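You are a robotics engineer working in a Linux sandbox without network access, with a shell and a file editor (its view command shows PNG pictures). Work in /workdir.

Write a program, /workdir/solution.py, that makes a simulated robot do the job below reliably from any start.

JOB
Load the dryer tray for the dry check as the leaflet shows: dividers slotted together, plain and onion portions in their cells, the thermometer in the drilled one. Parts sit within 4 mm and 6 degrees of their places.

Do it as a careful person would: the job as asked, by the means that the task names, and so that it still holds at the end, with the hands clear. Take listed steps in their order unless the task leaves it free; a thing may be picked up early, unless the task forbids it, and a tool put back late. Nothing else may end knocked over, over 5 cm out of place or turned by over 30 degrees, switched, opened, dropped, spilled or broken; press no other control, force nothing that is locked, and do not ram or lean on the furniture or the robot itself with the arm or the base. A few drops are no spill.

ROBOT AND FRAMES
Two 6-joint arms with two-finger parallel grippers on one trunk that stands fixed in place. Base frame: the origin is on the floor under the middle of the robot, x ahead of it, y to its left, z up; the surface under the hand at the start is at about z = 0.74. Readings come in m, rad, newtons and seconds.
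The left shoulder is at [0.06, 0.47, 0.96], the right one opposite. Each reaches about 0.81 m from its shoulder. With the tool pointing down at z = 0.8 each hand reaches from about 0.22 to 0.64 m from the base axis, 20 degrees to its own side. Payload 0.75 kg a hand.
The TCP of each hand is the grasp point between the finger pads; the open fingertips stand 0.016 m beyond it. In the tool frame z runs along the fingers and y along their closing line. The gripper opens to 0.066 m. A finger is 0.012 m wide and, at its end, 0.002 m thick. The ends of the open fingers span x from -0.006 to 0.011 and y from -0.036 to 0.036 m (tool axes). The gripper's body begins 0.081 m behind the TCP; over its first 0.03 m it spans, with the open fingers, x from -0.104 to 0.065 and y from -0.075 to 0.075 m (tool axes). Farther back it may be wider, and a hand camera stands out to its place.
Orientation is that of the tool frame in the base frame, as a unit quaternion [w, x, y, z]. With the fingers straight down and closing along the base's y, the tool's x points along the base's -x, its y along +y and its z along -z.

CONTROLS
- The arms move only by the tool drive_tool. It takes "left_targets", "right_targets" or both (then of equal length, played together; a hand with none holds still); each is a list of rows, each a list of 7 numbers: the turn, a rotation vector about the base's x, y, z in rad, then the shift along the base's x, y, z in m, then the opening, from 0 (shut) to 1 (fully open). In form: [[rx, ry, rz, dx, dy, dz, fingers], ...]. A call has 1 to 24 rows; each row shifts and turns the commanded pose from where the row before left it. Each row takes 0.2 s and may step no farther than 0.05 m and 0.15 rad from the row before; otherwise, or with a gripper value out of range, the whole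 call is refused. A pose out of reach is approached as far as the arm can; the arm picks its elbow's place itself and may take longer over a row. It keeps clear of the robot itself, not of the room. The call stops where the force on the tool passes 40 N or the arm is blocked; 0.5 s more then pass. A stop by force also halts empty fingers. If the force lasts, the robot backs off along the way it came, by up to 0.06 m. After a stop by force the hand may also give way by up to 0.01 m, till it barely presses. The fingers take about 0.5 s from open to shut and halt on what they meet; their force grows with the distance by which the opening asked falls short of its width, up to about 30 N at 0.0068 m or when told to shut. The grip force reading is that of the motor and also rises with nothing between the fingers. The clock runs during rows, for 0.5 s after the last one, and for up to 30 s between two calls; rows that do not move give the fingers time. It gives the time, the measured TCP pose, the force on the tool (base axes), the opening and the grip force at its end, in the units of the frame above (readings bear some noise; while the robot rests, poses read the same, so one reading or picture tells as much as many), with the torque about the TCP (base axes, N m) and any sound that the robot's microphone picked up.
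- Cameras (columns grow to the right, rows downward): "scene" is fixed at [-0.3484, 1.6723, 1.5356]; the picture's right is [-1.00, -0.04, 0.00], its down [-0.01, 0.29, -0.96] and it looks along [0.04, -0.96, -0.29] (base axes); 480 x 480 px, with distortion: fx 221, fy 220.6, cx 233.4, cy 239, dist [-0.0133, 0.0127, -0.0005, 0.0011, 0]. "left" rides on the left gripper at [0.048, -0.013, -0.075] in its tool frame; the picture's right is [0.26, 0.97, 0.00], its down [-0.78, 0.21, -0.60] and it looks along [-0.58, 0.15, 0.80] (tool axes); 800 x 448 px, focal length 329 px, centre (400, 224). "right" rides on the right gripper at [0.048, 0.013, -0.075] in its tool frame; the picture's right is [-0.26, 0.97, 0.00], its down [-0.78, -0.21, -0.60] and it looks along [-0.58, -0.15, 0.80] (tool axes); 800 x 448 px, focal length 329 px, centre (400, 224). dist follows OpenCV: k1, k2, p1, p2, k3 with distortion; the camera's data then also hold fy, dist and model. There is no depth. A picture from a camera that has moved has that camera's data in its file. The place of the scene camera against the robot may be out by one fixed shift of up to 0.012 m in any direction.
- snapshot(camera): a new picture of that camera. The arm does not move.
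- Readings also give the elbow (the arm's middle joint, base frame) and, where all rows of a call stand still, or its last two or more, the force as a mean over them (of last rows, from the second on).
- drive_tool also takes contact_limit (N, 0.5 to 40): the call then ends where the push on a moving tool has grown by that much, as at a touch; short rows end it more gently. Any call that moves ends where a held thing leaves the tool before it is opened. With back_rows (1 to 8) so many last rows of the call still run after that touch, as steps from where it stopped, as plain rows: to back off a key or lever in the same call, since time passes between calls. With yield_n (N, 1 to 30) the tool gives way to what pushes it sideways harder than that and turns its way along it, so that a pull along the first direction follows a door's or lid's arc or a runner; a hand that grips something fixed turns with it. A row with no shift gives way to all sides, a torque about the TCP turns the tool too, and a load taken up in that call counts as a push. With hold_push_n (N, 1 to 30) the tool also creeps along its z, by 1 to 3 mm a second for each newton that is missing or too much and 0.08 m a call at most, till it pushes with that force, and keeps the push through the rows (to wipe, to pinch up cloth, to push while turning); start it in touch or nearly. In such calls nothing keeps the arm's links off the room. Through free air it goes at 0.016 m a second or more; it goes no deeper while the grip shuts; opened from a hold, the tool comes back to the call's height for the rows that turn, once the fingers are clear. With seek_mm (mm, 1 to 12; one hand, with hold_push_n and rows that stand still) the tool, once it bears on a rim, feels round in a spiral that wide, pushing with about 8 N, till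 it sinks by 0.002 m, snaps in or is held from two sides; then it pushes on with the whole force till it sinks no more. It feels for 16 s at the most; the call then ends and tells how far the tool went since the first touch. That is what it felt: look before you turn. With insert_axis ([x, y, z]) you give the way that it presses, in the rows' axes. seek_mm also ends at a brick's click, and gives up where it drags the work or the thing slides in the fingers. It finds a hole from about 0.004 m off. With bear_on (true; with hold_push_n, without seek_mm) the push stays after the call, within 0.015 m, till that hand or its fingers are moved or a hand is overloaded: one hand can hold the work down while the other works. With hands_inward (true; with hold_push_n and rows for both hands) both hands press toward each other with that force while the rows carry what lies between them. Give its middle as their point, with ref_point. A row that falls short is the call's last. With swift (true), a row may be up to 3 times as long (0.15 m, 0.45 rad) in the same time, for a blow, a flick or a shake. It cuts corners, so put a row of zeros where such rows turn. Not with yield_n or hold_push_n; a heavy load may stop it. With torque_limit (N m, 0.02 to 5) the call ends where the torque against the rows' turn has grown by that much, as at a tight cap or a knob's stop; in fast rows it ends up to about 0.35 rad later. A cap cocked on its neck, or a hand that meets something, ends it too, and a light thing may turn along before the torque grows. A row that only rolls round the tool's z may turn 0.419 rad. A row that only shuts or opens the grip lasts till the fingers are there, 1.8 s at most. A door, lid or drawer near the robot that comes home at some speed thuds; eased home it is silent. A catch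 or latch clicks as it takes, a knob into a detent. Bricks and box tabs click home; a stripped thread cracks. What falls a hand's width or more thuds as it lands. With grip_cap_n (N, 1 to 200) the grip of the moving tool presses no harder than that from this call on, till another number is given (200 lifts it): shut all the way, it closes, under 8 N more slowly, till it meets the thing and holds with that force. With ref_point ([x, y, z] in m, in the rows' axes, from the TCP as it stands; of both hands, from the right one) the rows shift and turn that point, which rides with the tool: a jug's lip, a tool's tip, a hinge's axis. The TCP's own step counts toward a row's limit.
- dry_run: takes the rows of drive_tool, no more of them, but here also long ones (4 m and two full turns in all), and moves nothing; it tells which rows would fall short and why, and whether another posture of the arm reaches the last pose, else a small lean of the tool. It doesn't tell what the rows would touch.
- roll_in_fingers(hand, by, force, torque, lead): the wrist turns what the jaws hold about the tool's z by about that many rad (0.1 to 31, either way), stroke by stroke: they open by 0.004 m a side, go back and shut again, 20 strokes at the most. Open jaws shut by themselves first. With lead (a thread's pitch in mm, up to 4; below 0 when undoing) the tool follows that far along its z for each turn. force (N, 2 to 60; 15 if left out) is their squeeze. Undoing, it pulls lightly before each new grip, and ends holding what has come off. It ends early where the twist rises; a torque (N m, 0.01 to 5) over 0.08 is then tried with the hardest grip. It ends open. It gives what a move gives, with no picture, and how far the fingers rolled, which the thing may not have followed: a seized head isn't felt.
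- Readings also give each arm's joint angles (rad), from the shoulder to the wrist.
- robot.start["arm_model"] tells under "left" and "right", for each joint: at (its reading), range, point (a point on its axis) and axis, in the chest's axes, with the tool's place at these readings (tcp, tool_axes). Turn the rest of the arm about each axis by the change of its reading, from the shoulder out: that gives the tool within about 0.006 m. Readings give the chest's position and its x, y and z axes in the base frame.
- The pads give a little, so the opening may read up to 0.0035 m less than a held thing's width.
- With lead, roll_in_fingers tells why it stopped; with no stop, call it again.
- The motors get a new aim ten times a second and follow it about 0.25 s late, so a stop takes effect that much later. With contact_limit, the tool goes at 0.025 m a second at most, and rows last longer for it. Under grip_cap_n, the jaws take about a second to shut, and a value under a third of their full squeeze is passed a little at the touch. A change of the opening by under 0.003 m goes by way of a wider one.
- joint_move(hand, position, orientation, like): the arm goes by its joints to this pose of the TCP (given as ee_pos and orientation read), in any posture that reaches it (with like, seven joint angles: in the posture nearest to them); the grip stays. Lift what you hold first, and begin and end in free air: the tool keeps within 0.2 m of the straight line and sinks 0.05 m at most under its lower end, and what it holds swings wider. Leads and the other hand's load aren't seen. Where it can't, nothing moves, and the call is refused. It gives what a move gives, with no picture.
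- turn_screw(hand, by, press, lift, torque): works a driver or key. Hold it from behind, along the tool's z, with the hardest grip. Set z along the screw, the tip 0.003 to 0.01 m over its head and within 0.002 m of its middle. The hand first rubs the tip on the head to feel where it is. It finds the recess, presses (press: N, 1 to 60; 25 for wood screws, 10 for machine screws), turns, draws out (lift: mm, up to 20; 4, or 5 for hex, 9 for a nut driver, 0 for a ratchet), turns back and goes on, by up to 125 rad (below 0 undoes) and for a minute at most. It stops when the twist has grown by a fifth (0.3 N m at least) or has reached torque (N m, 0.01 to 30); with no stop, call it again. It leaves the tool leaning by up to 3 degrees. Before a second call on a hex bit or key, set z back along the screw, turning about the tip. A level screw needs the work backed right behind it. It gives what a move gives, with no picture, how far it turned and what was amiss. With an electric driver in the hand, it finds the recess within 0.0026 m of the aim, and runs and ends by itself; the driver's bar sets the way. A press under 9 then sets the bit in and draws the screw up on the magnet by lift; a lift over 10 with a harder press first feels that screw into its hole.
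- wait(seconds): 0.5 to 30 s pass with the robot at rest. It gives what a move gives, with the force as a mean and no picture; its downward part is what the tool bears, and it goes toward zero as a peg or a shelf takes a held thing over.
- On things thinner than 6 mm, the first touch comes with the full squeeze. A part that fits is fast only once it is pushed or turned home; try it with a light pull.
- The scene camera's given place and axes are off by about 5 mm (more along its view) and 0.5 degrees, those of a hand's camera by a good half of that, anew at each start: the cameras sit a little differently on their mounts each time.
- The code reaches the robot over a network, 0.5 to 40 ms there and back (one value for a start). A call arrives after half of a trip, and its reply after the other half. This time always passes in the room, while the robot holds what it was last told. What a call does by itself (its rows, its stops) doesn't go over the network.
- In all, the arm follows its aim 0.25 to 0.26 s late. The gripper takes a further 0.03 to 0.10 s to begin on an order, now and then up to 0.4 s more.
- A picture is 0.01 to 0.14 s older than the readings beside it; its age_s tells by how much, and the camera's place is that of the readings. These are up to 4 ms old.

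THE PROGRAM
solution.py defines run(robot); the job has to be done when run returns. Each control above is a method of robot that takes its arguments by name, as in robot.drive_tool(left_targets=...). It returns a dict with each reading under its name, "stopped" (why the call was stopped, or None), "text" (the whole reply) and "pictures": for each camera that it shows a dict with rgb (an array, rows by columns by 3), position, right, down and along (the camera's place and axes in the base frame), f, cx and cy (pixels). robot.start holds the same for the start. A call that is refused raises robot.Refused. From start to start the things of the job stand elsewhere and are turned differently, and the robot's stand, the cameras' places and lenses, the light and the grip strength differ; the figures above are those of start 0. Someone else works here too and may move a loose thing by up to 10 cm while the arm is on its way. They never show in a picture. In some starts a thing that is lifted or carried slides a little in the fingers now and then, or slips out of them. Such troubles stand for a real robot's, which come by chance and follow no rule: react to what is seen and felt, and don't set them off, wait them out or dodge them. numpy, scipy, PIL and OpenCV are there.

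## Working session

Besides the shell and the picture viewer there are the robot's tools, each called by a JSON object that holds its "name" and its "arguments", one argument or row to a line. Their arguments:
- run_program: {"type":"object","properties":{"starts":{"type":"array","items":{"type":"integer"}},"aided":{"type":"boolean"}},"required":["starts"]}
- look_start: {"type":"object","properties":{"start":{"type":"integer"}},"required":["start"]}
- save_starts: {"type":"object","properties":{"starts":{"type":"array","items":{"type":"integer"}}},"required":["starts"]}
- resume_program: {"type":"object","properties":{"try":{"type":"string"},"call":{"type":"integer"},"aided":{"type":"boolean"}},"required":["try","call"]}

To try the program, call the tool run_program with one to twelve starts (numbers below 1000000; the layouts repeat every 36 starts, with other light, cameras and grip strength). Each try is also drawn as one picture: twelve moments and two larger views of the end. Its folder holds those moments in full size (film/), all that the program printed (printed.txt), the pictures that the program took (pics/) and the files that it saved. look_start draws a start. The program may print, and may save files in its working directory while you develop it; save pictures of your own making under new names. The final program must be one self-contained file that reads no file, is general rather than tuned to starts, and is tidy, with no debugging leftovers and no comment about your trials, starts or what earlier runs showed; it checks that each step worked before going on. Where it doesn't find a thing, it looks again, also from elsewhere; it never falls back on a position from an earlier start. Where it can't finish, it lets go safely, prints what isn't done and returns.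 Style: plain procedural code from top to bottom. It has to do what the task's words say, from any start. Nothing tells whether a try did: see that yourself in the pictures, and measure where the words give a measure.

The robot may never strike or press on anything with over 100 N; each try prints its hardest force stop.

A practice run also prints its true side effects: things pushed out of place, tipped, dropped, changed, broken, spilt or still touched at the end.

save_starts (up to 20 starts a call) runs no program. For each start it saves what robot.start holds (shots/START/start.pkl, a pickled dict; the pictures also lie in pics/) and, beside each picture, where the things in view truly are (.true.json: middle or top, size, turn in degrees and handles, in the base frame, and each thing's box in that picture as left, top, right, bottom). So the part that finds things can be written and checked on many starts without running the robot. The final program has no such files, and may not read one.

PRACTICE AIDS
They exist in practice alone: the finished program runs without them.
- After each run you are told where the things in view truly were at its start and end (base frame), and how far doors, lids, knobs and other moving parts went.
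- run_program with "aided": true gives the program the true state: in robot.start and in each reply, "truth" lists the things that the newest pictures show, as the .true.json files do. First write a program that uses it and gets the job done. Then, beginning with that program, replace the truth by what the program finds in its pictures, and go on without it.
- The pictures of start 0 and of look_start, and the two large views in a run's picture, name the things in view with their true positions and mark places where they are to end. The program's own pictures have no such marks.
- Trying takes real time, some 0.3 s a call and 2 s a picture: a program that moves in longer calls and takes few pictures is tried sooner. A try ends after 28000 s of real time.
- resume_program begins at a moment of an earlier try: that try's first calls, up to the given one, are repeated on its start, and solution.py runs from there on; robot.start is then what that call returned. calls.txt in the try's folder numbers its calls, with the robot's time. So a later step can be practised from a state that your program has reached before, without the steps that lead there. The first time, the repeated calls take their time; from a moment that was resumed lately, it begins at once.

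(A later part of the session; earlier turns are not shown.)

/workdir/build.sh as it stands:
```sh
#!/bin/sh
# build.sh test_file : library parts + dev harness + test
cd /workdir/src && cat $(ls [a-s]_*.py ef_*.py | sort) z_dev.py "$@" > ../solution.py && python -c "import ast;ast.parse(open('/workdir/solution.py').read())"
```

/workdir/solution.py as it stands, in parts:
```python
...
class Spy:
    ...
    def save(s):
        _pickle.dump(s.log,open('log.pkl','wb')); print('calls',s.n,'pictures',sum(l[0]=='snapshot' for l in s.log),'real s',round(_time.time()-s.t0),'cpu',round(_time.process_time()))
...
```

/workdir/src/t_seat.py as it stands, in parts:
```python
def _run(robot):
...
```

{"name": "run_program", "arguments": {
  "starts": [58,59,61,65,66,69,55,57],
  "aided": true
}}

```text
start 58: the program crashed; ended at 0 s after 0 calls; force stops 0; side effects: none; picture: runs/038_start58/film.png
truly, at the start (base frame, m): dryer tray middle [0.528, 0.07, 0.758], turned -90.0 degrees; long divider middle [0.38, 0.07, 0.756], turned -90.0 degrees; cross divider middle [0.282, 0.168, 0.756], turned 83.0 degrees; cross divider middle [0.337, 0.185, 0.756], turned -90.0 degrees; cross divider middle [0.338, -0.045, 0.756], turned -90.0 degrees; plain beef portion middle [0.355, 0.385, 0.759], turned 4.0 degrees; plain beef portion middle [0.412, 0.519, 0.759], turned 48.0 degrees; plain beef portion middle [0.48, 0.385, 0.759], turned -2.0 degrees; plain beef portion middle [0.673, 0.413, 0.756], turned 10.0 degrees; onion beef portion middle [0.348, -0.271, 0.759], turned -88.0 degrees; onion beef portion middle [0.36, -0.418, 0.755], turned -75.0 degrees; onion beef portion middle [0.456, -0.245, 0.759], turned -5.0 degrees; onion beef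 portion middle [0.463, -0.394, 0.757], turned -137.0 degrees; onion beef portion middle [0.576, -0.245, 0.759], turned 3.0 degrees; drilled onion portion middle [0.576, -0.335, 0.759], turned -2.0 degrees; button thermometer middle [0.58, 0.386, 0.763], turned -14.0 degrees
truly, at the end (base frame, m): dryer tray middle [0.528, 0.07, 0.758], turned -90.0 degrees; long divider middle [0.38, 0.07, 0.756], turned -90.0 degrees; cross divider middle [0.282, 0.168, 0.756], turned 83.0 degrees; cross divider middle [0.337, 0.185, 0.756], turned -90.0 degrees; cross divider middle [0.338, -0.045, 0.756], turned -90.0 degrees; plain beef portion middle [0.355, 0.385, 0.759], turned 4.0 degrees; plain beef portion middle [0.412, 0.519, 0.759], turned 48.0 degrees; plain beef portion middle [0.48, 0.385, 0.759], turned -2.0 degrees; plain beef portion middle [0.673, 0.413, 0.756], turned 10.0 degrees; onion beef portion middle [0.348, -0.271, 0.759], turned -88.0 degrees; onion beef portion middle [0.36, -0.418, 0.755], turned -75.0 degrees; onion beef portion middle [0.456, -0.245, 0.759], turned -5.0 degrees; onion beef portion middle [0.463, -0.394, 0.757], turned -137.0 degrees; onion beef portion middle [0.576, -0.245, 0.759], turned 3.0 degrees; drilled onion portion middle [0.576, -0.335, 0.759], turned -2.0 degrees; button thermometer middle [0.58, 0.386, 0.763], turned -14.0 degrees
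Traceback (most recent call last):
  File "solution.py", line 2073, in run
    if RESUME:  # dev
       ^^^^^^
NameError: name 'RESUME' is not defined

start 59: the program crashed; ended at 0 s after 0 calls; force stops 0; side effects: none; picture: runs/038_start59/film.png
truly, at the start (base frame, m): dryer tray middle [0.579, -0.03, 0.758], turned -90.0 degrees; long divider middle [0.43, -0.03, 0.756], turned -90.0 degrees; cross divider middle [0.348, 0.085, 0.756], turned -90.0 degrees; cross divider middle [0.348, -0.145, 0.756], turned -90.0 degrees; cross divider middle [0.388, 0.085, 0.756], turned -90.0 degrees; cross divider middle [0.388, -0.145, 0.756], turned -90.0 degrees; plain beef portion middle [0.352, 0.321, 0.759], turned 142.0 degrees; plain beef portion middle [0.447, 0.491, 0.751], turned 166.0 degrees; plain beef portion middle [0.531, 0.285, 0.759], turned -2.0 degrees; plain beef portion middle [0.574, 0.449, 0.755], turned 10.0 degrees; onion beef portion middle [0.386, -0.345, 0.759], turned 3.0 degrees; onion beef portion middle [0.386, -0.435, 0.759], turned -4.0 degrees; onion beef portion middle [0.506, -0.345, 0.759], turned -5.0 degrees; onion beef portion middle [0.506, -0.435, 0.759], turned 2.0 degrees; onion beef portion middle [0.622, -0.454, 0.759], turned -105.0 degrees; drilled onion portion middle [0.389, -0.509, 0.751], turned 1.0 degrees
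truly, at the end (base frame, m): dryer tray middle [0.579, -0.03, 0.758], turned -90.0 degrees; long divider middle [0.43, -0.03, 0.756], turned -90.0 degrees; cross divider middle [0.348, 0.085, 0.756], turned -90.0 degrees; cross divider middle [0.348, -0.145, 0.756], turned -90.0 degrees; cross divider middle [0.388, 0.085, 0.756], turned -90.0 degrees; cross divider middle [0.388, -0.145, 0.756], turned -90.0 degrees; plain beef portion middle [0.352, 0.321, 0.759], turned 142.0 degrees; plain beef portion middle [0.447, 0.491, 0.751], turned 166.0 degrees; plain beef portion middle [0.531, 0.285, 0.759], turned -2.0 degrees; plain beef portion middle [0.574, 0.449, 0.755], turned 10.0 degrees; onion beef portion middle [0.386, -0.345, 0.759], turned 3.0 degrees; onion beef portion middle [0.386, -0.435, 0.759], turned -4.0 degrees; onion beef portion middle [0.506, -0.345, 0.759], turned -5.0 degrees; onion beef portion middle [0.506, -0.435, 0.759], turned 2.0 degrees; onion beef portion middle [0.622, -0.454, 0.759], turned -105.0 degrees; drilled onion portion middle [0.389, -0.509, 0.751], turned 1.0 degrees
Traceback (most recent call last):
  File "solution.py", line 2073, in run
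    if RESUME:  # dev
       ^^^^^^
NameError: name 'RESUME' is not defined

start 61: the program crashed; ended at 0 s after 0 calls; force stops 0; side effects: none; picture: runs/038_start61/film.png
truly, at the start (base frame, m): dryer tray middle [0.529, -0.03, 0.758], turned -90.0 degrees; long divider middle [0.381, -0.03, 0.756], turned -90.0 degrees; cross divider middle [0.297, 0.085, 0.756], turned -90.0 degrees; cross divider middle [0.287, -0.16, 0.756], turned 83.0 degrees; cross divider middle [0.338, 0.085, 0.756], turned -90.0 degrees; cross divider middle [0.338, -0.145, 0.756], turned -90.0 degrees; plain beef portion middle [0.356, 0.285, 0.759], turned 4.0 degrees; plain beef portion middle [0.488, 0.285, 0.759], turned -14.0 degrees; plain beef portion middle [0.623, 0.412, 0.759], turned -158.0 degrees; plain beef portion middle [0.48, 0.399, 0.759], turned -4.0 degrees; onion beef portion middle [0.336, -0.345, 0.759], turned 3.0 degrees; onion beef portion middle [0.336, -0.435, 0.759], turned -4.0 degrees; onion beef portion middle [0.447, -0.426, 0.759], turned 88.0 degrees; onion beef portion middle [0.333, -0.538, 0.751], turned 10.0 degrees; onion beef portion middle [0.514, -0.564, 0.751], turned -3.0 degrees; drilled onion portion middle [0.592, -0.396, 0.759], turned 145.0 degrees
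truly, at the end (base frame, m): dryer tray middle [0.529, -0.03, 0.758], turned -90.0 degrees; long divider middle [0.381, -0.03, 0.756], turned -90.0 degrees; cross divider middle [0.297, 0.085, 0.756], turned -90.0 degrees; cross divider middle [0.287, -0.16, 0.756], turned 83.0 degrees; cross divider middle [0.338, 0.085, 0.756], turned -90.0 degrees; cross divider middle [0.338, -0.145, 0.756], turned -90.0 degrees; plain beef portion middle [0.356, 0.285, 0.759], turned 4.0 degrees; plain beef portion middle [0.488, 0.285, 0.759], turned -14.0 degrees; plain beef portion middle [0.623, 0.412, 0.759], turned -158.0 degrees; plain beef portion middle [0.48, 0.399, 0.759], turned -4.0 degrees; onion beef portion middle [0.336, -0.345, 0.759], turned 3.0 degrees; onion beef portion middle [0.336, -0.435, 0.759], turned -4.0 degrees; onion beef portion middle [0.447, -0.426, 0.759], turned 88.0 degrees; onion beef portion middle [0.333, -0.538, 0.751], turned 10.0 degrees; onion beef portion middle [0.514, -0.564, 0.751], turned -3.0 degrees; drilled onion portion middle [0.592, -0.396, 0.759], turned 145.0 degrees
Traceback (most recent call last):
  File "solution.py", line 2073, in run
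    if RESUME:  # dev
       ^^^^^^
NameError: name 'RESUME' is not defined

start 65: the program crashed; ended at 0 s after 0 calls; force stops 0; side effects: none; picture: runs/038_start65/film.png
truly, at the start (base frame, m): dryer tray middle [0.579, 0.07, 0.758], turned -90.0 degrees; long divider middle [0.43, 0.07, 0.756], turned -90.0 degrees; cross divider middle [0.348, 0.185, 0.756], turned -90.0 degrees; cross divider middle [0.348, -0.045, 0.756], turned -90.0 degrees; cross divider middle [0.388, 0.185, 0.756], turned -90.0 degrees; cross divider middle [0.388, -0.045, 0.756], turned -90.0 degrees; plain beef portion middle [0.406, 0.385, 0.759], turned 4.0 degrees; plain beef portion middle [0.406, 0.475, 0.759], turned -3.0 degrees; plain beef portion middle [0.531, 0.385, 0.759], turned -2.0 degrees; plain beef portion middle [0.529, 0.523, 0.759], turned -68.0 degrees; onion beef portion middle [0.374, -0.252, 0.759], turned -100.0 degrees; onion beef portion middle [0.348, -0.427, 0.751], turned 164.0 degrees; onion beef portion middle [0.607, -0.461, 0.751], turned -175.0 degrees; onion beef portion middle [0.471, -0.397, 0.757], turned 136.0 degrees; onion beef portion middle [0.626, -0.245, 0.759], turned 3.0 degrees; drilled onion portion middle [0.626, -0.335, 0.759], turned -2.0 degrees
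truly, at the end (base frame, m): dryer tray middle [0.579, 0.07, 0.758], turned -90.0 degrees; long divider middle [0.43, 0.07, 0.756], turned -90.0 degrees; cross divider middle [0.348, 0.185, 0.756], turned -90.0 degrees; cross divider middle [0.348, -0.045, 0.756], turned -90.0 degrees; cross divider middle [0.388, 0.185, 0.756], turned -90.0 degrees; cross divider middle [0.388, -0.045, 0.756], turned -90.0 degrees; plain beef portion middle [0.406, 0.385, 0.759], turned 4.0 degrees; plain beef portion middle [0.406, 0.475, 0.759], turned -3.0 degrees; plain beef portion middle [0.531, 0.385, 0.759], turned -2.0 degrees; plain beef portion middle [0.529, 0.523, 0.759], turned -68.0 degrees; onion beef portion middle [0.374, -0.252, 0.759], turned -100.0 degrees; onion beef portion middle [0.348, -0.427, 0.751], turned 164.0 degrees; onion beef portion middle [0.607, -0.461, 0.751], turned -175.0 degrees; onion beef portion middle [0.471, -0.397, 0.757], turned 136.0 degrees; onion beef portion middle [0.626, -0.245, 0.759], turned 3.0 degrees; drilled onion portion middle [0.626, -0.335, 0.759], turned -2.0 degrees
Traceback (most recent call last):
  File "solution.py", line 2073, in run
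    if RESUME:  # dev
       ^^^^^^
NameError: name 'RESUME' is not defined

start 66: the program crashed; ended at 0 s after 0 calls; force stops 0; side effects: none; picture: runs/038_start66/film.png
truly, at the start (base frame, m): dryer tray middle [0.529, 0.02, 0.758], turned -90.0 degrees; long divider middle [0.381, 0.02, 0.756], turned -90.0 degrees; cross divider middle [0.298, 0.135, 0.756], turned -90.0 degrees; cross divider middle [0.298, -0.095, 0.756], turned -90.0 degrees; cross divider middle [0.338, 0.135, 0.756], turned -90.0 degrees; cross divider middle [0.336, -0.084, 0.756], turned -89.0 degrees; plain beef portion middle [0.306, 0.332, 0.759], turned -174.0 degrees; plain beef portion middle [0.313, 0.476, 0.758], turned -11.0 degrees; plain beef portion middle [0.481, 0.335, 0.759], turned -2.0 degrees; plain beef portion middle [0.45, 0.444, 0.759], turned 159.0 degrees; onion beef portion middle [0.381, -0.495, 0.751], turned 90.0 degrees; onion beef portion middle [0.336, -0.385, 0.759], turned -4.0 degrees; onion beef portion middle [0.456, -0.295, 0.759], turned -5.0 degrees; onion beef portion middle [0.456, -0.385, 0.759], turned 2.0 degrees; onion beef portion middle [0.576, -0.295, 0.759], turned 3.0 degrees; drilled onion portion middle [0.579, -0.415, 0.759], turned 131.0 degrees
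truly, at the end (base frame, m): dryer tray middle [0.529, 0.02, 0.758], turned -90.0 degrees; long divider middle [0.381, 0.02, 0.756], turned -90.0 degrees; cross divider middle [0.298, 0.135, 0.756], turned -90.0 degrees; cross divider middle [0.298, -0.095, 0.756], turned -90.0 degrees; cross divider middle [0.338, 0.135, 0.756], turned -90.0 degrees; cross divider middle [0.336, -0.084, 0.756], turned -89.0 degrees; plain beef portion middle [0.306, 0.332, 0.759], turned -174.0 degrees; plain beef portion middle [0.313, 0.476, 0.758], turned -11.0 degrees; plain beef portion middle [0.481, 0.335, 0.759], turned -2.0 degrees; plain beef portion middle [0.45, 0.444, 0.759], turned 159.0 degrees; onion beef portion middle [0.381, -0.495, 0.751], turned 90.0 degrees; onion beef portion middle [0.336, -0.385, 0.759], turned -4.0 degrees; onion beef portion middle [0.456, -0.295, 0.759], turned -5.0 degrees; onion beef portion middle [0.456, -0.385, 0.759], turned 2.0 degrees; onion beef portion middle [0.576, -0.295, 0.759], turned 3.0 degrees; drilled onion portion middle [0.579, -0.415, 0.759], turned 131.0 degrees
Traceback (most recent call last):
  File "solution.py", line 2073, in run
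    if RESUME:  # dev
       ^^^^^^
NameError: name 'RESUME' is not defined

start 69: the program crashed; ended at 0 s after 0 calls; force stops 0; side effects: none; picture: runs/038_start69/film.png
truly, at the start (base frame, m): dryer tray middle [0.579, -0.03, 0.758], turned -90.0 degrees; long divider middle [0.431, -0.03, 0.756], turned -90.0 degrees; cross divider middle [0.347, 0.085, 0.756], turned -90.0 degrees; cross divider middle [0.348, -0.145, 0.756], turned -90.0 degrees; cross divider middle [0.387, 0.085, 0.756], turned -90.0 degrees; cross divider middle [0.388, -0.145, 0.756], turned -90.0 degrees; plain beef portion middle [0.345, 0.249, 0.759], turned -176.0 degrees; plain beef portion middle [0.369, 0.438, 0.757], turned 40.0 degrees; plain beef portion middle [0.53, 0.285, 0.759], turned -2.0 degrees; plain beef portion middle [0.538, 0.395, 0.759], turned -95.0 degrees; onion beef portion middle [0.386, -0.345, 0.759], turned 3.0 degrees; onion beef portion middle [0.414, -0.475, 0.759], turned -109.0 degrees; onion beef portion middle [0.506, -0.345, 0.759], turned -5.0 degrees; onion beef portion middle [0.521, -0.467, 0.759], turned -56.0 degrees; onion beef portion middle [0.644, -0.377, 0.759], turned 114.0 degrees; drilled onion portion middle [0.634, -0.537, 0.751], turned 2.0 degrees
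truly, at the end (base frame, m): dryer tray middle [0.579, -0.03, 0.758], turned -90.0 degrees; long divider middle [0.431, -0.03, 0.756], turned -90.0 degrees; cross divider middle [0.347, 0.085, 0.756], turned -90.0 degrees; cross divider middle [0.348, -0.145, 0.756], turned -90.0 degrees; cross divider middle [0.387, 0.085, 0.756], turned -90.0 degrees; cross divider middle [0.388, -0.145, 0.756], turned -90.0 degrees; plain beef portion middle [0.345, 0.249, 0.759], turned -176.0 degrees; plain beef portion middle [0.369, 0.438, 0.757], turned 40.0 degrees; plain beef portion middle [0.53, 0.285, 0.759], turned -2.0 degrees; plain beef portion middle [0.538, 0.395, 0.759], turned -95.0 degrees; onion beef portion middle [0.386, -0.345, 0.759], turned 3.0 degrees; onion beef portion middle [0.414, -0.475, 0.759], turned -109.0 degrees; onion beef portion middle [0.506, -0.345, 0.759], turned -5.0 degrees; onion beef portion middle [0.521, -0.467, 0.759], turned -56.0 degrees; onion beef portion middle [0.644, -0.377, 0.759], turned 114.0 degrees; drilled onion portion middle [0.634, -0.537, 0.751], turned 2.0 degrees
Traceback (most recent call last):
  File "solution.py", line 2073, in run
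    if RESUME:  # dev
       ^^^^^^
NameError: name 'RESUME' is not defined

start 55: the program crashed; ended at 0 s after 0 calls; force stops 0; side effects: none; picture: runs/038_start55/film.png
truly, at the start (base frame, m): dryer tray middle [0.529, 0.02, 0.758], turned -90.0 degrees; long divider middle [0.38, 0.02, 0.756], turned -90.0 degrees; cross divider middle [0.281, 0.149, 0.756], turned -98.0 degrees; cross divider middle [0.338, 0.135, 0.756], turned -90.0 degrees; cross divider middle [0.338, -0.095, 0.756], turned -90.0 degrees; plain beef portion middle [0.305, 0.353, 0.759], turned 146.0 degrees; plain beef portion middle [0.309, 0.48, 0.758], turned 51.0 degrees; plain beef portion middle [0.467, 0.373, 0.759], turned 23.0 degrees; plain beef portion middle [0.472, 0.536, 0.751], turned -31.0 degrees; onion beef portion middle [0.336, -0.295, 0.759], turned 3.0 degrees; onion beef portion middle [0.311, -0.418, 0.759], turned -71.0 degrees; onion beef portion middle [0.456, -0.295, 0.759], turned -5.0 degrees; onion beef portion middle [0.448, -0.47, 0.755], turned 48.0 degrees; onion beef portion middle [0.576, -0.295, 0.759], turned 3.0 degrees; drilled onion portion middle [0.573, -0.419, 0.759], turned 3.0 degrees; green board middle [0.453, 0.02, 0.744], turned -90.0 degrees
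truly, at the end (base frame, m): dryer tray middle [0.529, 0.02, 0.758], turned -90.0 degrees; long divider middle [0.38, 0.02, 0.756], turned -90.0 degrees; cross divider middle [0.281, 0.149, 0.756], turned -98.0 degrees; cross divider middle [0.338, 0.135, 0.756], turned -90.0 degrees; cross divider middle [0.338, -0.095, 0.756], turned -90.0 degrees; plain beef portion middle [0.305, 0.353, 0.759], turned 146.0 degrees; plain beef portion middle [0.309, 0.48, 0.758], turned 51.0 degrees; plain beef portion middle [0.467, 0.373, 0.759], turned 23.0 degrees; plain beef portion middle [0.472, 0.536, 0.751], turned -31.0 degrees; onion beef portion middle [0.336, -0.295, 0.759], turned 3.0 degrees; onion beef portion middle [0.311, -0.418, 0.759], turned -71.0 degrees; onion beef portion middle [0.456, -0.295, 0.759], turned -5.0 degrees; onion beef portion middle [0.448, -0.47, 0.755], turned 48.0 degrees; onion beef portion middle [0.576, -0.295, 0.759], turned 3.0 degrees; drilled onion portion middle [0.573, -0.419, 0.759], turned 3.0 degrees; green board middle [0.453, 0.02, 0.744], turned -90.0 degrees
Traceback (most recent call last):
  File "solution.py", line 2073, in run
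    if RESUME:  # dev
       ^^^^^^
NameError: name 'RESUME' is not defined

start 57: the program crashed; ended at 0 s after 0 calls; force stops 0; side effects: none; picture: runs/038_start57/film.png
truly, at the start (base frame, m): dryer tray middle [0.579, -0.03, 0.758], turned -90.0 degrees; long divider middle [0.43, -0.03, 0.756], turned -90.0 degrees; cross divider middle [0.323, 0.235, 0.756], turned 99.0 degrees; cross divider middle [0.348, -0.145, 0.756], turned -90.0 degrees; cross divider middle [0.388, 0.085, 0.756], turned -90.0 degrees; cross divider middle [0.388, -0.145, 0.756], turned -90.0 degrees; plain beef portion middle [0.501, 0.496, 0.751], turned 154.0 degrees; plain beef portion middle [0.362, 0.488, 0.751], turned -123.0 degrees; plain beef portion middle [0.531, 0.285, 0.759], turned -2.0 degrees; plain beef portion middle [0.531, 0.375, 0.759], turned 5.0 degrees; onion beef portion middle [0.354, -0.296, 0.759], turned 93.0 degrees; onion beef portion middle [0.365, -0.412, 0.759], turned 84.0 degrees; onion beef portion middle [0.474, -0.364, 0.759], turned 153.0 degrees; onion beef portion middle [0.483, -0.479, 0.759], turned -108.0 degrees; onion beef portion middle [0.626, -0.345, 0.759], turned 3.0 degrees; drilled onion portion middle [0.601, -0.528, 0.751], turned 15.0 degrees
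truly, at the end (base frame, m): dryer tray middle [0.579, -0.03, 0.758], turned -90.0 degrees; long divider middle [0.43, -0.03, 0.756], turned -90.0 degrees; cross divider middle [0.323, 0.235, 0.756], turned 99.0 degrees; cross divider middle [0.348, -0.145, 0.756], turned -90.0 degrees; cross divider middle [0.388, 0.085, 0.756], turned -90.0 degrees; cross divider middle [0.388, -0.145, 0.756], turned -90.0 degrees; plain beef portion middle [0.501, 0.496, 0.751], turned 154.0 degrees; plain beef portion middle [0.362, 0.488, 0.751], turned -123.0 degrees; plain beef portion middle [0.531, 0.285, 0.759], turned -2.0 degrees; plain beef portion middle [0.531, 0.375, 0.759], turned 5.0 degrees; onion beef portion middle [0.354, -0.296, 0.759], turned 93.0 degrees; onion beef portion middle [0.365, -0.412, 0.759], turned 84.0 degrees; onion beef portion middle [0.474, -0.364, 0.759], turned 153.0 degrees; onion beef portion middle [0.483, -0.479, 0.759], turned -108.0 degrees; onion beef portion middle [0.626, -0.345, 0.759], turned 3.0 degrees; drilled onion portion middle [0.601, -0.528, 0.751], turned 15.0 degrees
Traceback (most recent call last):
  File "solution.py", line 2073, in run
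    if RESUME:  # dev
       ^^^^^^
NameError: name 'RESUME' is not defined
```

```bash
cd /workdir && cat >> src/t_seat.py <<'E'
def run(robot):
    robot=Spy(robot)
    try: _run(robot)
    except Exception: _tb.print_exc()
    finally: robot.save()
E
./build.sh t_seat.py && cat > lint.py <<'E'
# undefined / unused names
import ast,builtins,sys,symtable
src=open(sys.argv[1] if len(sys.argv)>1 else 'solution.py').read();top=symtable.symtable(src,'s','exec')
defined={s.get_name() for s in top.get_symbols() if s.is_assigned() or s.is_imported() or s.is_namespace()};used={s.get_name() for s in top.get_symbols() if s.is_referenced()}
def walk(t):
    free=set()
    for c in t.get_children(): free|=walk(c)
    for s in t.get_symbols():
        n=s.get_name()
        if s.is_global() and s.is_referenced():
            used.add(n)
            if n not in defined and not hasattr(builtins,n): print('UNDEFINED',n,'in',t.get_name())
        if s.is_free(): free.add(n)
        if t is not top and s.is_local() and not s.is_referenced() and n not in free and n not in('_','.0'): print('unused',n,'in',t.get_name())
    return free
walk(top);print('unused globals',sorted(defined-used))
E
python lint.py
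```

```text
unused w in by_turns
unused arm in rows_for
unused fingers in rows_for
unused first in drive
unused starts in line
unused height in raised
unused foot in divider_blocks
unused front in finger_outline
unused tip in finger_outline
unused root in finger_outline
unused unseen in fit
unused doubt in fit
unused colour in colour_plan
unused x in find_all
unused y in find_all
unused blur in match_thermometer
unused width in finger_points
unused x in pokes
unused y in pokes
unused around in plan_move
unused choices in plan_move
unused target in viewpoint
unused heading in viewpoint
unused tilt in viewpoint
unused distance in viewpoint
unused sight in viewpoint
unused x in survey
unused y in survey
unused z in survey
unused yaw in survey
unused lean in survey
unused share in find_thermometer
unused w in missing
unused thing in forget
unused pose in tools_for
unused spot in lambda
UNDEFINED RESUME in run
unused __init__ in Spy
unused __getattr__ in Spy
unused save in Spy
unused w in mark_thermo
unused globals ['ASLANT', 'run']
```

{"name": "run_program", "arguments": {
  "starts": [58,59,61,65,66,69],
  "aided": true
}}

```text
start 58: the program ran to its end; ended at 754 s after 444 calls; force stops 0; side effects: none; picture: runs/039_start58/film.png
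truly, at the start (base frame, m): dryer tray middle [0.528, 0.07, 0.758], turned -90.0 degrees; long divider middle [0.38, 0.07, 0.756], turned -90.0 degrees; cross divider middle [0.282, 0.168, 0.756], turned 83.0 degrees; cross divider middle [0.337, 0.185, 0.756], turned -90.0 degrees; cross divider middle [0.338, -0.045, 0.756], turned -90.0 degrees; plain beef portion middle [0.355, 0.385, 0.759], turned 4.0 degrees; plain beef portion middle [0.412, 0.519, 0.759], turned 48.0 degrees; plain beef portion middle [0.48, 0.385, 0.759], turned -2.0 degrees; plain beef portion middle [0.673, 0.413, 0.756], turned 10.0 degrees; onion beef portion middle [0.348, -0.271, 0.759], turned -88.0 degrees; onion beef portion middle [0.36, -0.418, 0.755], turned -75.0 degrees; onion beef portion middle [0.456, -0.245, 0.759], turned -5.0 degrees; onion beef portion middle [0.463, -0.394, 0.757], turned -137.0 degrees; onion beef portion middle [0.576, -0.245, 0.759], turned 3.0 degrees; drilled onion portion middle [0.576, -0.335, 0.759], turned -2.0 degrees; button thermometer middle [0.58, 0.386, 0.763], turned -14.0 degrees
truly, at the end (base frame, m): dryer tray middle [0.528, 0.07, 0.758], turned -90.0 degrees; long divider middle [0.38, 0.07, 0.756], turned -90.0 degrees; cross divider middle [0.282, 0.168, 0.756], turned 83.0 degrees; cross divider middle [0.272, -0.073, 0.756], turned -84.0 degrees; cross divider middle [0.337, 0.185, 0.756], turned -90.0 degrees; cross divider middle [0.338, -0.045, 0.756], turned -90.0 degrees; plain beef portion middle [0.355, 0.385, 0.759], turned 4.0 degrees; plain beef portion middle [0.412, 0.519, 0.759], turned 48.0 degrees; plain beef portion middle [0.48, 0.385, 0.759], turned -2.0 degrees; plain beef portion middle [0.673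, 0.413, 0.756], turned 10.0 degrees; onion beef portion middle [0.348, -0.271, 0.759], turned -88.0 degrees; onion beef portion middle [0.36, -0.418, 0.755], turned -75.0 degrees; onion beef portion middle [0.456, -0.245, 0.759], turned -5.0 degrees; onion beef portion middle [0.463, -0.394, 0.757], turned -137.0 degrees; onion beef portion middle [0.576, -0.245, 0.759], turned 3.0 degrees; drilled onion portion middle [0.48, -0.129, 0.762], turned -90.0 degrees
calls 444 pictures 136 real s 754 cpu 153

start 59: the program ran to its end; ended at 688 s after 401 calls; force stops 0; side effects: none; picture: runs/039_start59/film.png
truly, at the start (base frame, m): dryer tray middle [0.579, -0.03, 0.758], turned -90.0 degrees; long divider middle [0.43, -0.03, 0.756], turned -90.0 degrees; cross divider middle [0.348, 0.085, 0.756], turned -90.0 degrees; cross divider middle [0.348, -0.145, 0.756], turned -90.0 degrees; cross divider middle [0.388, 0.085, 0.756], turned -90.0 degrees; cross divider middle [0.388, -0.145, 0.756], turned -90.0 degrees; plain beef portion middle [0.352, 0.321, 0.759], turned 142.0 degrees; plain beef portion middle [0.447, 0.491, 0.751], turned 166.0 degrees; plain beef portion middle [0.531, 0.285, 0.759], turned -2.0 degrees; plain beef portion middle [0.574, 0.449, 0.755], turned 10.0 degrees; onion beef portion middle [0.386, -0.345, 0.759], turned 3.0 degrees; onion beef portion middle [0.386, -0.435, 0.759], turned -4.0 degrees; onion beef portion middle [0.506, -0.345, 0.759], turned -5.0 degrees; onion beef portion middle [0.506, -0.435, 0.759], turned 2.0 degrees; onion beef portion middle [0.622, -0.454, 0.759], turned -105.0 degrees; drilled onion portion middle [0.389, -0.509, 0.751], turned 1.0 degrees
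truly, at the end (base frame, m): dryer tray middle [0.579, -0.03, 0.758], turned -90.0 degrees; long divider middle [0.43, -0.03, 0.756], turned -90.0 degrees; cross divider middle [0.348, 0.085, 0.756], turned -90.0 degrees; cross divider middle [0.348, -0.145, 0.756], turned -90.0 degrees; cross divider middle [0.388, 0.085, 0.756], turned -90.0 degrees; cross divider middle [0.388, -0.145, 0.756], turned -90.0 degrees; plain beef portion middle [0.352, 0.321, 0.759], turned 142.0 degrees; plain beef portion middle [0.447, 0.491, 0.751], turned 166.0 degrees; plain beef portion middle [0.531, 0.285, 0.759], turned -2.0 degrees; plain beef portion middle [0.574, 0.449, 0.755], turned 10.0 degrees; onion beef portion middle [0.386, -0.345, 0.759], turned 3.0 degrees; onion beef portion middle [0.386, -0.435, 0.759], turned -4.0 degrees; onion beef portion middle [0.506, -0.345, 0.759], turned -5.0 degrees; onion beef portion middle [0.506, -0.435, 0.759], turned 2.0 degrees; onion beef portion middle [0.622, -0.454, 0.759], turned -105.0 degrees; drilled onion portion middle [0.525, -0.23, 0.762], turned 90.0 degrees
calls 401 pictures 115 real s 699 cpu 110

start 61: the program ran to its end; ended at 727 s after 405 calls; force stops 0; side effects: none; picture: runs/039_start61/film.png
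truly, at the start (base frame, m): dryer tray middle [0.529, -0.03, 0.758], turned -90.0 degrees; long divider middle [0.381, -0.03, 0.756], turned -90.0 degrees; cross divider middle [0.297, 0.085, 0.756], turned -90.0 degrees; cross divider middle [0.287, -0.16, 0.756], turned 83.0 degrees; cross divider middle [0.338, 0.085, 0.756], turned -90.0 degrees; cross divider middle [0.338, -0.145, 0.756], turned -90.0 degrees; plain beef portion middle [0.356, 0.285, 0.759], turned 4.0 degrees; plain beef portion middle [0.488, 0.285, 0.759], turned -14.0 degrees; plain beef portion middle [0.623, 0.412, 0.759], turned -158.0 degrees; plain beef portion middle [0.48, 0.399, 0.759], turned -4.0 degrees; onion beef portion middle [0.336, -0.345, 0.759], turned 3.0 degrees; onion beef portion middle [0.336, -0.435, 0.759], turned -4.0 degrees; onion beef portion middle [0.447, -0.426, 0.759], turned 88.0 degrees; onion beef portion middle [0.333, -0.538, 0.751], turned 10.0 degrees; onion beef portion middle [0.514, -0.564, 0.751], turned -3.0 degrees; drilled onion portion middle [0.592, -0.396, 0.759], turned 145.0 degrees
truly, at the end (base frame, m): dryer tray middle [0.528, -0.03, 0.758], turned -90.0 degrees; long divider middle [0.381, -0.03, 0.756], turned -90.0 degrees; cross divider middle [0.287, -0.16, 0.756], turned 83.0 degrees; cross divider middle [0.338, 0.085, 0.756], turned -90.0 degrees; cross divider middle [0.338, -0.145, 0.756], turned -90.0 degrees; plain beef portion middle [0.356, 0.285, 0.759], turned 4.0 degrees; plain beef portion middle [0.488, 0.285, 0.759], turned -14.0 degrees; plain beef portion middle [0.623, 0.412, 0.759], turned -158.0 degrees; plain beef portion middle [0.48, 0.399, 0.759], turned -4.0 degrees; onion beef portion middle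 [0.336, -0.345, 0.759], turned 3.0 degrees; onion beef portion middle [0.336, -0.435, 0.759], turned -4.0 degrees; onion beef portion middle [0.447, -0.426, 0.759], turned 88.0 degrees; onion beef portion middle [0.333, -0.538, 0.751], turned 10.0 degrees; onion beef portion middle [0.514, -0.564, 0.751], turned -3.0 degrees; drilled onion portion middle [0.478, -0.227, 0.762], turned 91.0 degrees; button thermometer middle [0.477, -0.225, 0.775], turned -8.0 degrees
calls 405 pictures 116 real s 694 cpu 112

start 65: the program ran to its end; ended at 700 s after 407 calls; force stops 0; side effects: none; picture: runs/039_start65/film.png
truly, at the start (base frame, m): dryer tray middle [0.579, 0.07, 0.758], turned -90.0 degrees; long divider middle [0.43, 0.07, 0.756], turned -90.0 degrees; cross divider middle [0.348, 0.185, 0.756], turned -90.0 degrees; cross divider middle [0.348, -0.045, 0.756], turned -90.0 degrees; cross divider middle [0.388, 0.185, 0.756], turned -90.0 degrees; cross divider middle [0.388, -0.045, 0.756], turned -90.0 degrees; plain beef portion middle [0.406, 0.385, 0.759], turned 4.0 degrees; plain beef portion middle [0.406, 0.475, 0.759], turned -3.0 degrees; plain beef portion middle [0.531, 0.385, 0.759], turned -2.0 degrees; plain beef portion middle [0.529, 0.523, 0.759], turned -68.0 degrees; onion beef portion middle [0.374, -0.252, 0.759], turned -100.0 degrees; onion beef portion middle [0.348, -0.427, 0.751], turned 164.0 degrees; onion beef portion middle [0.607, -0.461, 0.751], turned -175.0 degrees; onion beef portion middle [0.471, -0.397, 0.757], turned 136.0 degrees; onion beef portion middle [0.626, -0.245, 0.759], turned 3.0 degrees; drilled onion portion middle [0.626, -0.335, 0.759], turned -2.0 degrees
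truly, at the end (base frame, m): dryer tray middle [0.578, 0.07, 0.758], turned -90.0 degrees; long divider middle [0.43, 0.07, 0.756], turned -90.0 degrees; cross divider middle [0.348, 0.185, 0.756], turned -90.0 degrees; cross divider middle [0.348, -0.045, 0.756], turned -90.0 degrees; cross divider middle [0.388, 0.185, 0.756], turned -90.0 degrees; cross divider middle [0.388, -0.045, 0.756], turned -90.0 degrees; plain beef portion middle [0.406, 0.385, 0.759], turned 4.0 degrees; plain beef portion middle [0.406, 0.475, 0.759], turned -3.0 degrees; plain beef portion middle [0.531, 0.385, 0.759], turned -2.0 degrees; plain beef portion middle [0.529, 0.523, 0.759], turned -68.0 degrees; onion beef portion middle [0.374, -0.252, 0.759], turned -100.0 degrees; onion beef portion middle [0.348, -0.427, 0.751], turned 164.0 degrees; onion beef portion middle [0.607, -0.461, 0.751], turned -175.0 degrees; onion beef portion middle [0.471, -0.397, 0.757], turned 136.0 degrees; onion beef portion middle [0.626, -0.245, 0.759], turned 3.0 degrees; drilled onion portion middle [0.532, -0.129, 0.762], turned 90.0 degrees
calls 407 pictures 116 real s 680 cpu 113

start 66: the program ran to its end; ended at 736 s after 411 calls; force stops 0; side effects: none; picture: runs/039_start66/film.png
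truly, at the start (base frame, m): dryer tray middle [0.529, 0.02, 0.758], turned -90.0 degrees; long divider middle [0.381, 0.02, 0.756], turned -90.0 degrees; cross divider middle [0.298, 0.135, 0.756], turned -90.0 degrees; cross divider middle [0.298, -0.095, 0.756], turned -90.0 degrees; cross divider middle [0.338, 0.135, 0.756], turned -90.0 degrees; cross divider middle [0.336, -0.084, 0.756], turned -89.0 degrees; plain beef portion middle [0.306, 0.332, 0.759], turned -174.0 degrees; plain beef portion middle [0.313, 0.476, 0.758], turned -11.0 degrees; plain beef portion middle [0.481, 0.335, 0.759], turned -2.0 degrees; plain beef portion middle [0.45, 0.444, 0.759], turned 159.0 degrees; onion beef portion middle [0.381, -0.495, 0.751], turned 90.0 degrees; onion beef portion middle [0.336, -0.385, 0.759], turned -4.0 degrees; onion beef portion middle [0.456, -0.295, 0.759], turned -5.0 degrees; onion beef portion middle [0.456, -0.385, 0.759], turned 2.0 degrees; onion beef portion middle [0.576, -0.295, 0.759], turned 3.0 degrees; drilled onion portion middle [0.579, -0.415, 0.759], turned 131.0 degrees
truly, at the end (base frame, m): dryer tray middle [0.528, 0.02, 0.758], turned -90.0 degrees; long divider middle [0.381, 0.02, 0.756], turned -90.0 degrees; cross divider middle [0.298, 0.135, 0.756], turned -90.0 degrees; cross divider middle [0.298, -0.095, 0.756], turned -90.0 degrees; cross divider middle [0.338, 0.135, 0.756], turned -90.0 degrees; cross divider middle [0.336, -0.084, 0.756], turned -89.0 degrees; plain beef portion middle [0.306, 0.332, 0.759], turned -174.0 degrees; plain beef portion middle [0.313, 0.476, 0.758], turned -11.0 degrees; plain beef portion middle [0.481, 0.335, 0.759], turned -2.0 degrees; plain beef portion middle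 [0.45, 0.444, 0.759], turned 159.0 degrees; onion beef portion middle [0.381, -0.495, 0.751], turned 90.0 degrees; onion beef portion middle [0.336, -0.385, 0.759], turned -4.0 degrees; onion beef portion middle [0.456, -0.295, 0.759], turned -5.0 degrees; onion beef portion middle [0.456, -0.385, 0.759], turned 2.0 degrees; onion beef portion middle [0.576, -0.295, 0.759], turned 3.0 degrees; drilled onion portion middle [0.472, -0.182, 0.762], turned 89.0 degrees
calls 411 pictures 120 real s 711 cpu 118

start 69: the program ran to its end; ended at 693 s after 394 calls; force stops 0; side effects: none; picture: runs/039_start69/film.png
truly, at the start (base frame, m): dryer tray middle [0.579, -0.03, 0.758], turned -90.0 degrees; long divider middle [0.431, -0.03, 0.756], turned -90.0 degrees; cross divider middle [0.347, 0.085, 0.756], turned -90.0 degrees; cross divider middle [0.348, -0.145, 0.756], turned -90.0 degrees; cross divider middle [0.387, 0.085, 0.756], turned -90.0 degrees; cross divider middle [0.388, -0.145, 0.756], turned -90.0 degrees; plain beef portion middle [0.345, 0.249, 0.759], turned -176.0 degrees; plain beef portion middle [0.369, 0.438, 0.757], turned 40.0 degrees; plain beef portion middle [0.53, 0.285, 0.759], turned -2.0 degrees; plain beef portion middle [0.538, 0.395, 0.759], turned -95.0 degrees; onion beef portion middle [0.386, -0.345, 0.759], turned 3.0 degrees; onion beef portion middle [0.414, -0.475, 0.759], turned -109.0 degrees; onion beef portion middle [0.506, -0.345, 0.759], turned -5.0 degrees; onion beef portion middle [0.521, -0.467, 0.759], turned -56.0 degrees; onion beef portion middle [0.644, -0.377, 0.759], turned 114.0 degrees; drilled onion portion middle [0.634, -0.537, 0.751], turned 2.0 degrees
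truly, at the end (base frame, m): dryer tray middle [0.579, -0.03, 0.758], turned -90.0 degrees; long divider middle [0.431, -0.03, 0.756], turned -90.0 degrees; cross divider middle [0.347, 0.085, 0.756], turned -90.0 degrees; cross divider middle [0.348, -0.145, 0.756], turned -90.0 degrees; cross divider middle [0.387, 0.085, 0.756], turned -90.0 degrees; cross divider middle [0.388, -0.145, 0.756], turned -90.0 degrees; plain beef portion middle [0.345, 0.249, 0.759], turned -176.0 degrees; plain beef portion middle [0.369, 0.438, 0.757], turned 40.0 degrees; plain beef portion middle [0.53, 0.285, 0.759], turned -2.0 degrees; plain beef portion middle [0.538, 0.395, 0.759], turned -95.0 degrees; onion beef portion middle [0.386, -0.345, 0.759], turned 3.0 degrees; onion beef portion middle [0.414, -0.475, 0.759], turned -109.0 degrees; onion beef portion middle [0.506, -0.345, 0.759], turned -5.0 degrees; onion beef portion middle [0.521, -0.467, 0.759], turned -56.0 degrees; onion beef portion middle [0.644, -0.377, 0.759], turned 114.0 degrees; drilled onion portion middle [0.525, -0.23, 0.762], turned 89.0 degrees
calls 394 pictures 114 real s 660 cpu 110
```

```bash
cd /workdir && for d in runs/039*; do echo $d; grep -E "RESULT|TROUBLE" $d/notes.txt | cut -c1-150 | sed 's/RESULT //; s/drilled//' | head -16; done
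```

```text
runs/039_start58
143 4 [10] est 8.9 dir -2.1 8.7 56.6 aim -0.3 2.0 57.3  [[0.481, -0.124, 0.762]] 483.0 -125.8 762.0
176 0 [10] est 10.4 dir 1.1 -10.3 56.4 aim 0.0 -0.1 57.3  [[0.48, -0.127, 0.762]] 482.1 -128.8 762.0
208 1 [10] est 8.4 dir 0.5 8.3 56.7 aim -0.5 2.8 57.2  [[0.479, -0.129, 0.762]] 480.7 -131.1 762.0
241 2 [7] est 5.8 dir -1.5 5.6 57.0 aim -0.5 2.8 57.2  [[0.478, -0.13, 0.762]] 480.0 -131.5 762.0
271 3 [10] est 8.4 dir -1.0 8.4 56.7 aim -0.5 2.8 57.2  [[0.477, -0.128, 0.762]] 478.8 -130.1 762.1
305 4 [10] est 11.0 dir -1.9 10.8 56.2 aim -0.3 2.0 57.3  [[0.475, -0.133, 0.762]] 477.2 -134.5 762.1
337 0 [10] est 10.6 dir 3.5 -10.0 56.3 aim -0.0 0.1 57.3  [[0.475, -0.133, 0.762]] 477.0 -135.3 762.1
367 1 [5] est 3.5 dir 0.5 3.4 57.2 aim -0.5 2.8 57.2  [[0.472, -0.136, 0.762]] 474.2 -138.1 762.1
413 2 [10] est 9.1 dir -8.5 -3.3 56.6 aim -0.5 2.8 57.2  [[0.479, -0.126, 0.762]] 480.7 -128.2 762.4
444 3 [10] est 9.9 dir -0.5 -9.9 56.4 aim 0.5 -2.8 57.2  [[0.48, -0.129, 0.762]] 481.6 -130.8 762.4
runs/039_start59
118 3 [4] est 4.5 dir 0.9 -4.4 57.1 aim 0.5 -2.8 57.2  [[0.53, -0.229, 0.762]] 530.7 -234.9 762.0
156 4 [9] est 9.9 dir 2.7 9.4 56.5 aim -0.3 2.0 57.3  [[0.53, -0.231, 0.762]] 531.2 -236.5 762.0
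186 0 [4] est 3.0 dir -2.3 -1.9 57.2 aim -0.0 0.1 57.3  [[0.53, -0.232, 0.762]] 530.8 -238.5 762.0
216 1 [5] est 6.0 dir -1.8 5.7 57.0 aim -0.5 2.8 57.2  [[0.53, -0.232, 0.762]] 530.2 -238.1 762.1
246 2 [9] est 10.5 dir -5.7 8.8 56.3 aim -0.5 2.8 57.2  [[0.528, -0.228, 0.762]] 528.4 -234.0 762.1
280 3 [9] est 9.2 dir 6.1 6.9 56.6 aim -0.5 2.8 57.2  [[0.525, -0.226, 0.762]] 525.5 -232.1 762.1
311 4 [10] est 9.4 dir 6.0 -7.2 56.5 aim 0.3 -2.0 57.3  [[0.525, -0.225, 0.762]] 525.6 -231.5 762.1
339 0 [6] est 6.2 dir 5.6 2.5 57.0 aim 0.0 -0.1 57.3  [[0.524, -0.227, 0.762]] 524.7 -233.0 762.1
369 1 [4] est 3.4 dir 1.5 -3.1 57.2 aim 0.5 -2.8 57.2  [[0.524, -0.231, 0.762]] 524.4 -237.6 762.1
401 2 [6] est 7.2 dir 0.1 7.1 56.9 aim -0.5 2.8 57.2  [[0.525, -0.23, 0.762]] 525.1 -236.1 762.1
runs/039_start61
112 2 [10] est 10.2 dir 6.0 -8.2 56.4 aim -0.5 2.8 57.2  [[0.481, -0.222, 0.762]] 484.5 -219.4 762.0
141 3 [10] est 8.9 dir -1.0 -8.8 56.6 aim 0.5 -2.8 57.2  [[0.479, -0.228, 0.762]] 482.1 -225.2 762.0
172 4 [1] est 2.4 dir -1.2 2.0 57.3 aim -0.3 2.0 57.3  [[0.479, -0.228, 0.762]] 482.4 -225.1 762.0
202 0 [3] est 4.0 dir -2.0 -3.5 57.2 aim -0.0 0.1 57.3  [[0.478, -0.23, 0.762]] 481.4 -227.6 762.0
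232 1 [10] est 10.2 dir -2.3 9.8 56.4 aim -0.5 2.8 57.2  [[0.478, -0.232, 0.762]] 481.2 -228.9 762.0
265 2 [10] est 9.1 dir -2.7 8.7 56.6 aim -0.5 2.8 57.2  [[0.478, -0.234, 0.762]] 480.9 -230.7 762.1
296 3 [4] est 4.7 dir -0.4 4.7 57.1 aim -0.5 2.8 57.2  [[0.475, -0.235, 0.762]] 478.7 -232.2 762.1
328 4 [5] est 4.8 dir 1.5 4.5 57.1 aim -0.3 2.0 57.3  [[0.472, -0.232, 0.762]] 475.2 -229.7 762.1
359 0 [10] est 8.8 dir 8.8 -0.6 56.6 aim -0.0 0.1 57.3  [[0.469, -0.233, 0.762]] 471.9 -230.9 762.1
405 1 [10] est 9.9 dir -8.1 5.7 56.4 aim -0.5 2.8 57.2  [[0.478, -0.227, 0.762]] 481.4 -224.0 762.3
runs/039_start65
118 2 [10] est 9.3 dir 3.8 -8.4 56.5 aim 0.5 -2.8 57.2  [[0.53, -0.128, 0.762]] 522.8 -121.7 762.0
148 3 [10] est 10.4 dir -2.5 10.1 56.4 aim -0.5 2.8 57.2  [[0.527, -0.129, 0.762]] 520.0 -122.5 762.0
178 4 [10] est 9.3 dir 4.8 -8.0 56.5 aim -0.3 2.0 57.3  [[0.525, -0.129, 0.762]] 517.2 -122.5 762.0
207 0 [7] est 6.2 dir 6.1 -1.2 57.0 aim -0.0 0.1 57.3  [[0.524, -0.129, 0.762]] 516.4 -123.3 762.0
239 1 [11] est 11.2 dir -0.9 11.1 56.2 aim -0.5 2.8 57.2  [[0.524, -0.128, 0.762]] 516.7 -121.8 762.1
269 2 [3] est 4.0 dir 0.8 4.0 57.2 aim -0.5 2.8 57.2  [[0.523, -0.129, 0.762]] 515.8 -123.4 762.1
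299 3 [5] est 6.5 dir 1.9 6.2 56.9 aim -0.5 2.8 57.2  [[0.52, -0.126, 0.762]] 512.7 -120.6 762.1
329 4 [6] est 6.8 dir 0.8 -6.8 56.9 aim 0.3 -2.0 57.3  [[0.517, -0.128, 0.762]] 509.8 -122.5 762.1
377 0 [11] est 11.2 dir -8.9 6.7 56.2 aim -0.0 0.1 57.3  [[0.532, -0.129, 0.762]] 524.4 -123.1 762.3
407 1 [11] est 11.9 dir -1.4 11.7 56.1 aim -0.5 2.8 57.2  [[0.532, -0.129, 0.762]] 524.5 -123.1 762.3
runs/039_start66
134 3 [9] est 8.3 dir 0.6 -8.3 56.7 aim 0.5 -2.8 57.2  [[0.482, -0.18, 0.762]] 477.9 -181.8 762.0
165 4 [1] est 0.9 dir -0.8 0.2 57.3 aim -0.3 2.0 57.3  [[0.481, -0.179, 0.762]] 477.6 -180.4 762.0
195 0 [4] est 5.6 dir -0.7 5.5 57.0 aim -0.0 0.1 57.3  [[0.481, -0.179, 0.762]] 477.5 -181.0 762.0
227 1 [4] est 4.5 dir -4.5 0.6 57.1 aim -0.5 2.8 57.2  [[0.481, -0.179, 0.762]] 477.2 -180.8 762.0
257 2 [9] est 7.7 dir 7.7 0.6 56.8 aim -0.5 2.8 57.2  [[0.48, -0.178, 0.762]] 476.5 -180.0 762.0
291 3 [10] est 9.0 dir -1.7 8.8 56.6 aim -0.5 2.8 57.2  [[0.479, -0.178, 0.762]] 475.4 -179.7 762.1
321 4 [3] est 3.9 dir -0.8 3.8 57.2 aim -0.3 2.0 57.3  [[0.477, -0.178, 0.762]] 473.2 -179.5 762.1
351 0 [3] est 3.0 dir -3.0 -0.1 57.2 aim -0.0 0.1 57.3  [[0.476, -0.179, 0.762]] 472.3 -180.7 762.1
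382 1 [10] est 9.3 dir -2.6 8.9 56.5 aim -0.5 2.8 57.2  [[0.473, -0.182, 0.762]] 469.2 -183.4 762.1
411 2 [5] est 5.5 dir -2.1 5.1 57.0 aim -0.5 2.8 57.2  [[0.472, -0.182, 0.762]] 468.2 -183.2 762.1
runs/039_start69
119 0 [6] est 5.6 dir -2.3 5.0 57.0 aim 0.0 -0.1 57.3  [[0.532, -0.228, 0.762]] 531.2 -224.3 762.0
150 1 [4] est 4.5 dir -3.4 3.0 57.1 aim -0.5 2.8 57.2  [[0.532, -0.228, 0.762]] 530.7 -224.8 762.0
180 2 [5] est 5.3 dir -1.7 5.0 57.1 aim -0.5 2.8 57.2  [[0.531, -0.228, 0.762]] 530.1 -224.7 762.0
211 3 [4] est 2.9 dir -0.5 -2.8 57.2 aim -0.5 2.8 57.2  [[0.531, -0.222, 0.762]] 529.2 -218.7 762.0
240 4 [3] est 4.9 dir -2.9 -3.9 57.1 aim 0.3 -2.0 57.3  [[0.53, -0.226, 0.762]] 528.2 -222.8 762.1
270 0 [9] est 9.2 dir 8.9 2.1 56.6 aim 0.0 -0.1 57.3  [[0.527, -0.229, 0.762]] 525.7 -225.6 762.1
299 1 [9] est 7.9 dir -2.5 7.5 56.8 aim -0.5 2.8 57.2  [[0.525, -0.228, 0.762]] 523.3 -224.6 762.1
333 2 [10] est 11.2 dir -1.0 11.1 56.2 aim -0.5 2.8 57.2  [[0.526, -0.226, 0.762]] 524.7 -223.0 762.1
363 3 [9] est 9.8 dir -1.5 -9.6 56.5 aim 0.5 -2.8 57.2  [[0.524, -0.23, 0.762]] 522.3 -226.6 762.1
394 4 [6] est 8.6 dir -5.4 6.7 56.7 aim -0.3 2.0 57.3  [[0.525, -0.23, 0.762]] 523.2 -226.9 762.1
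```

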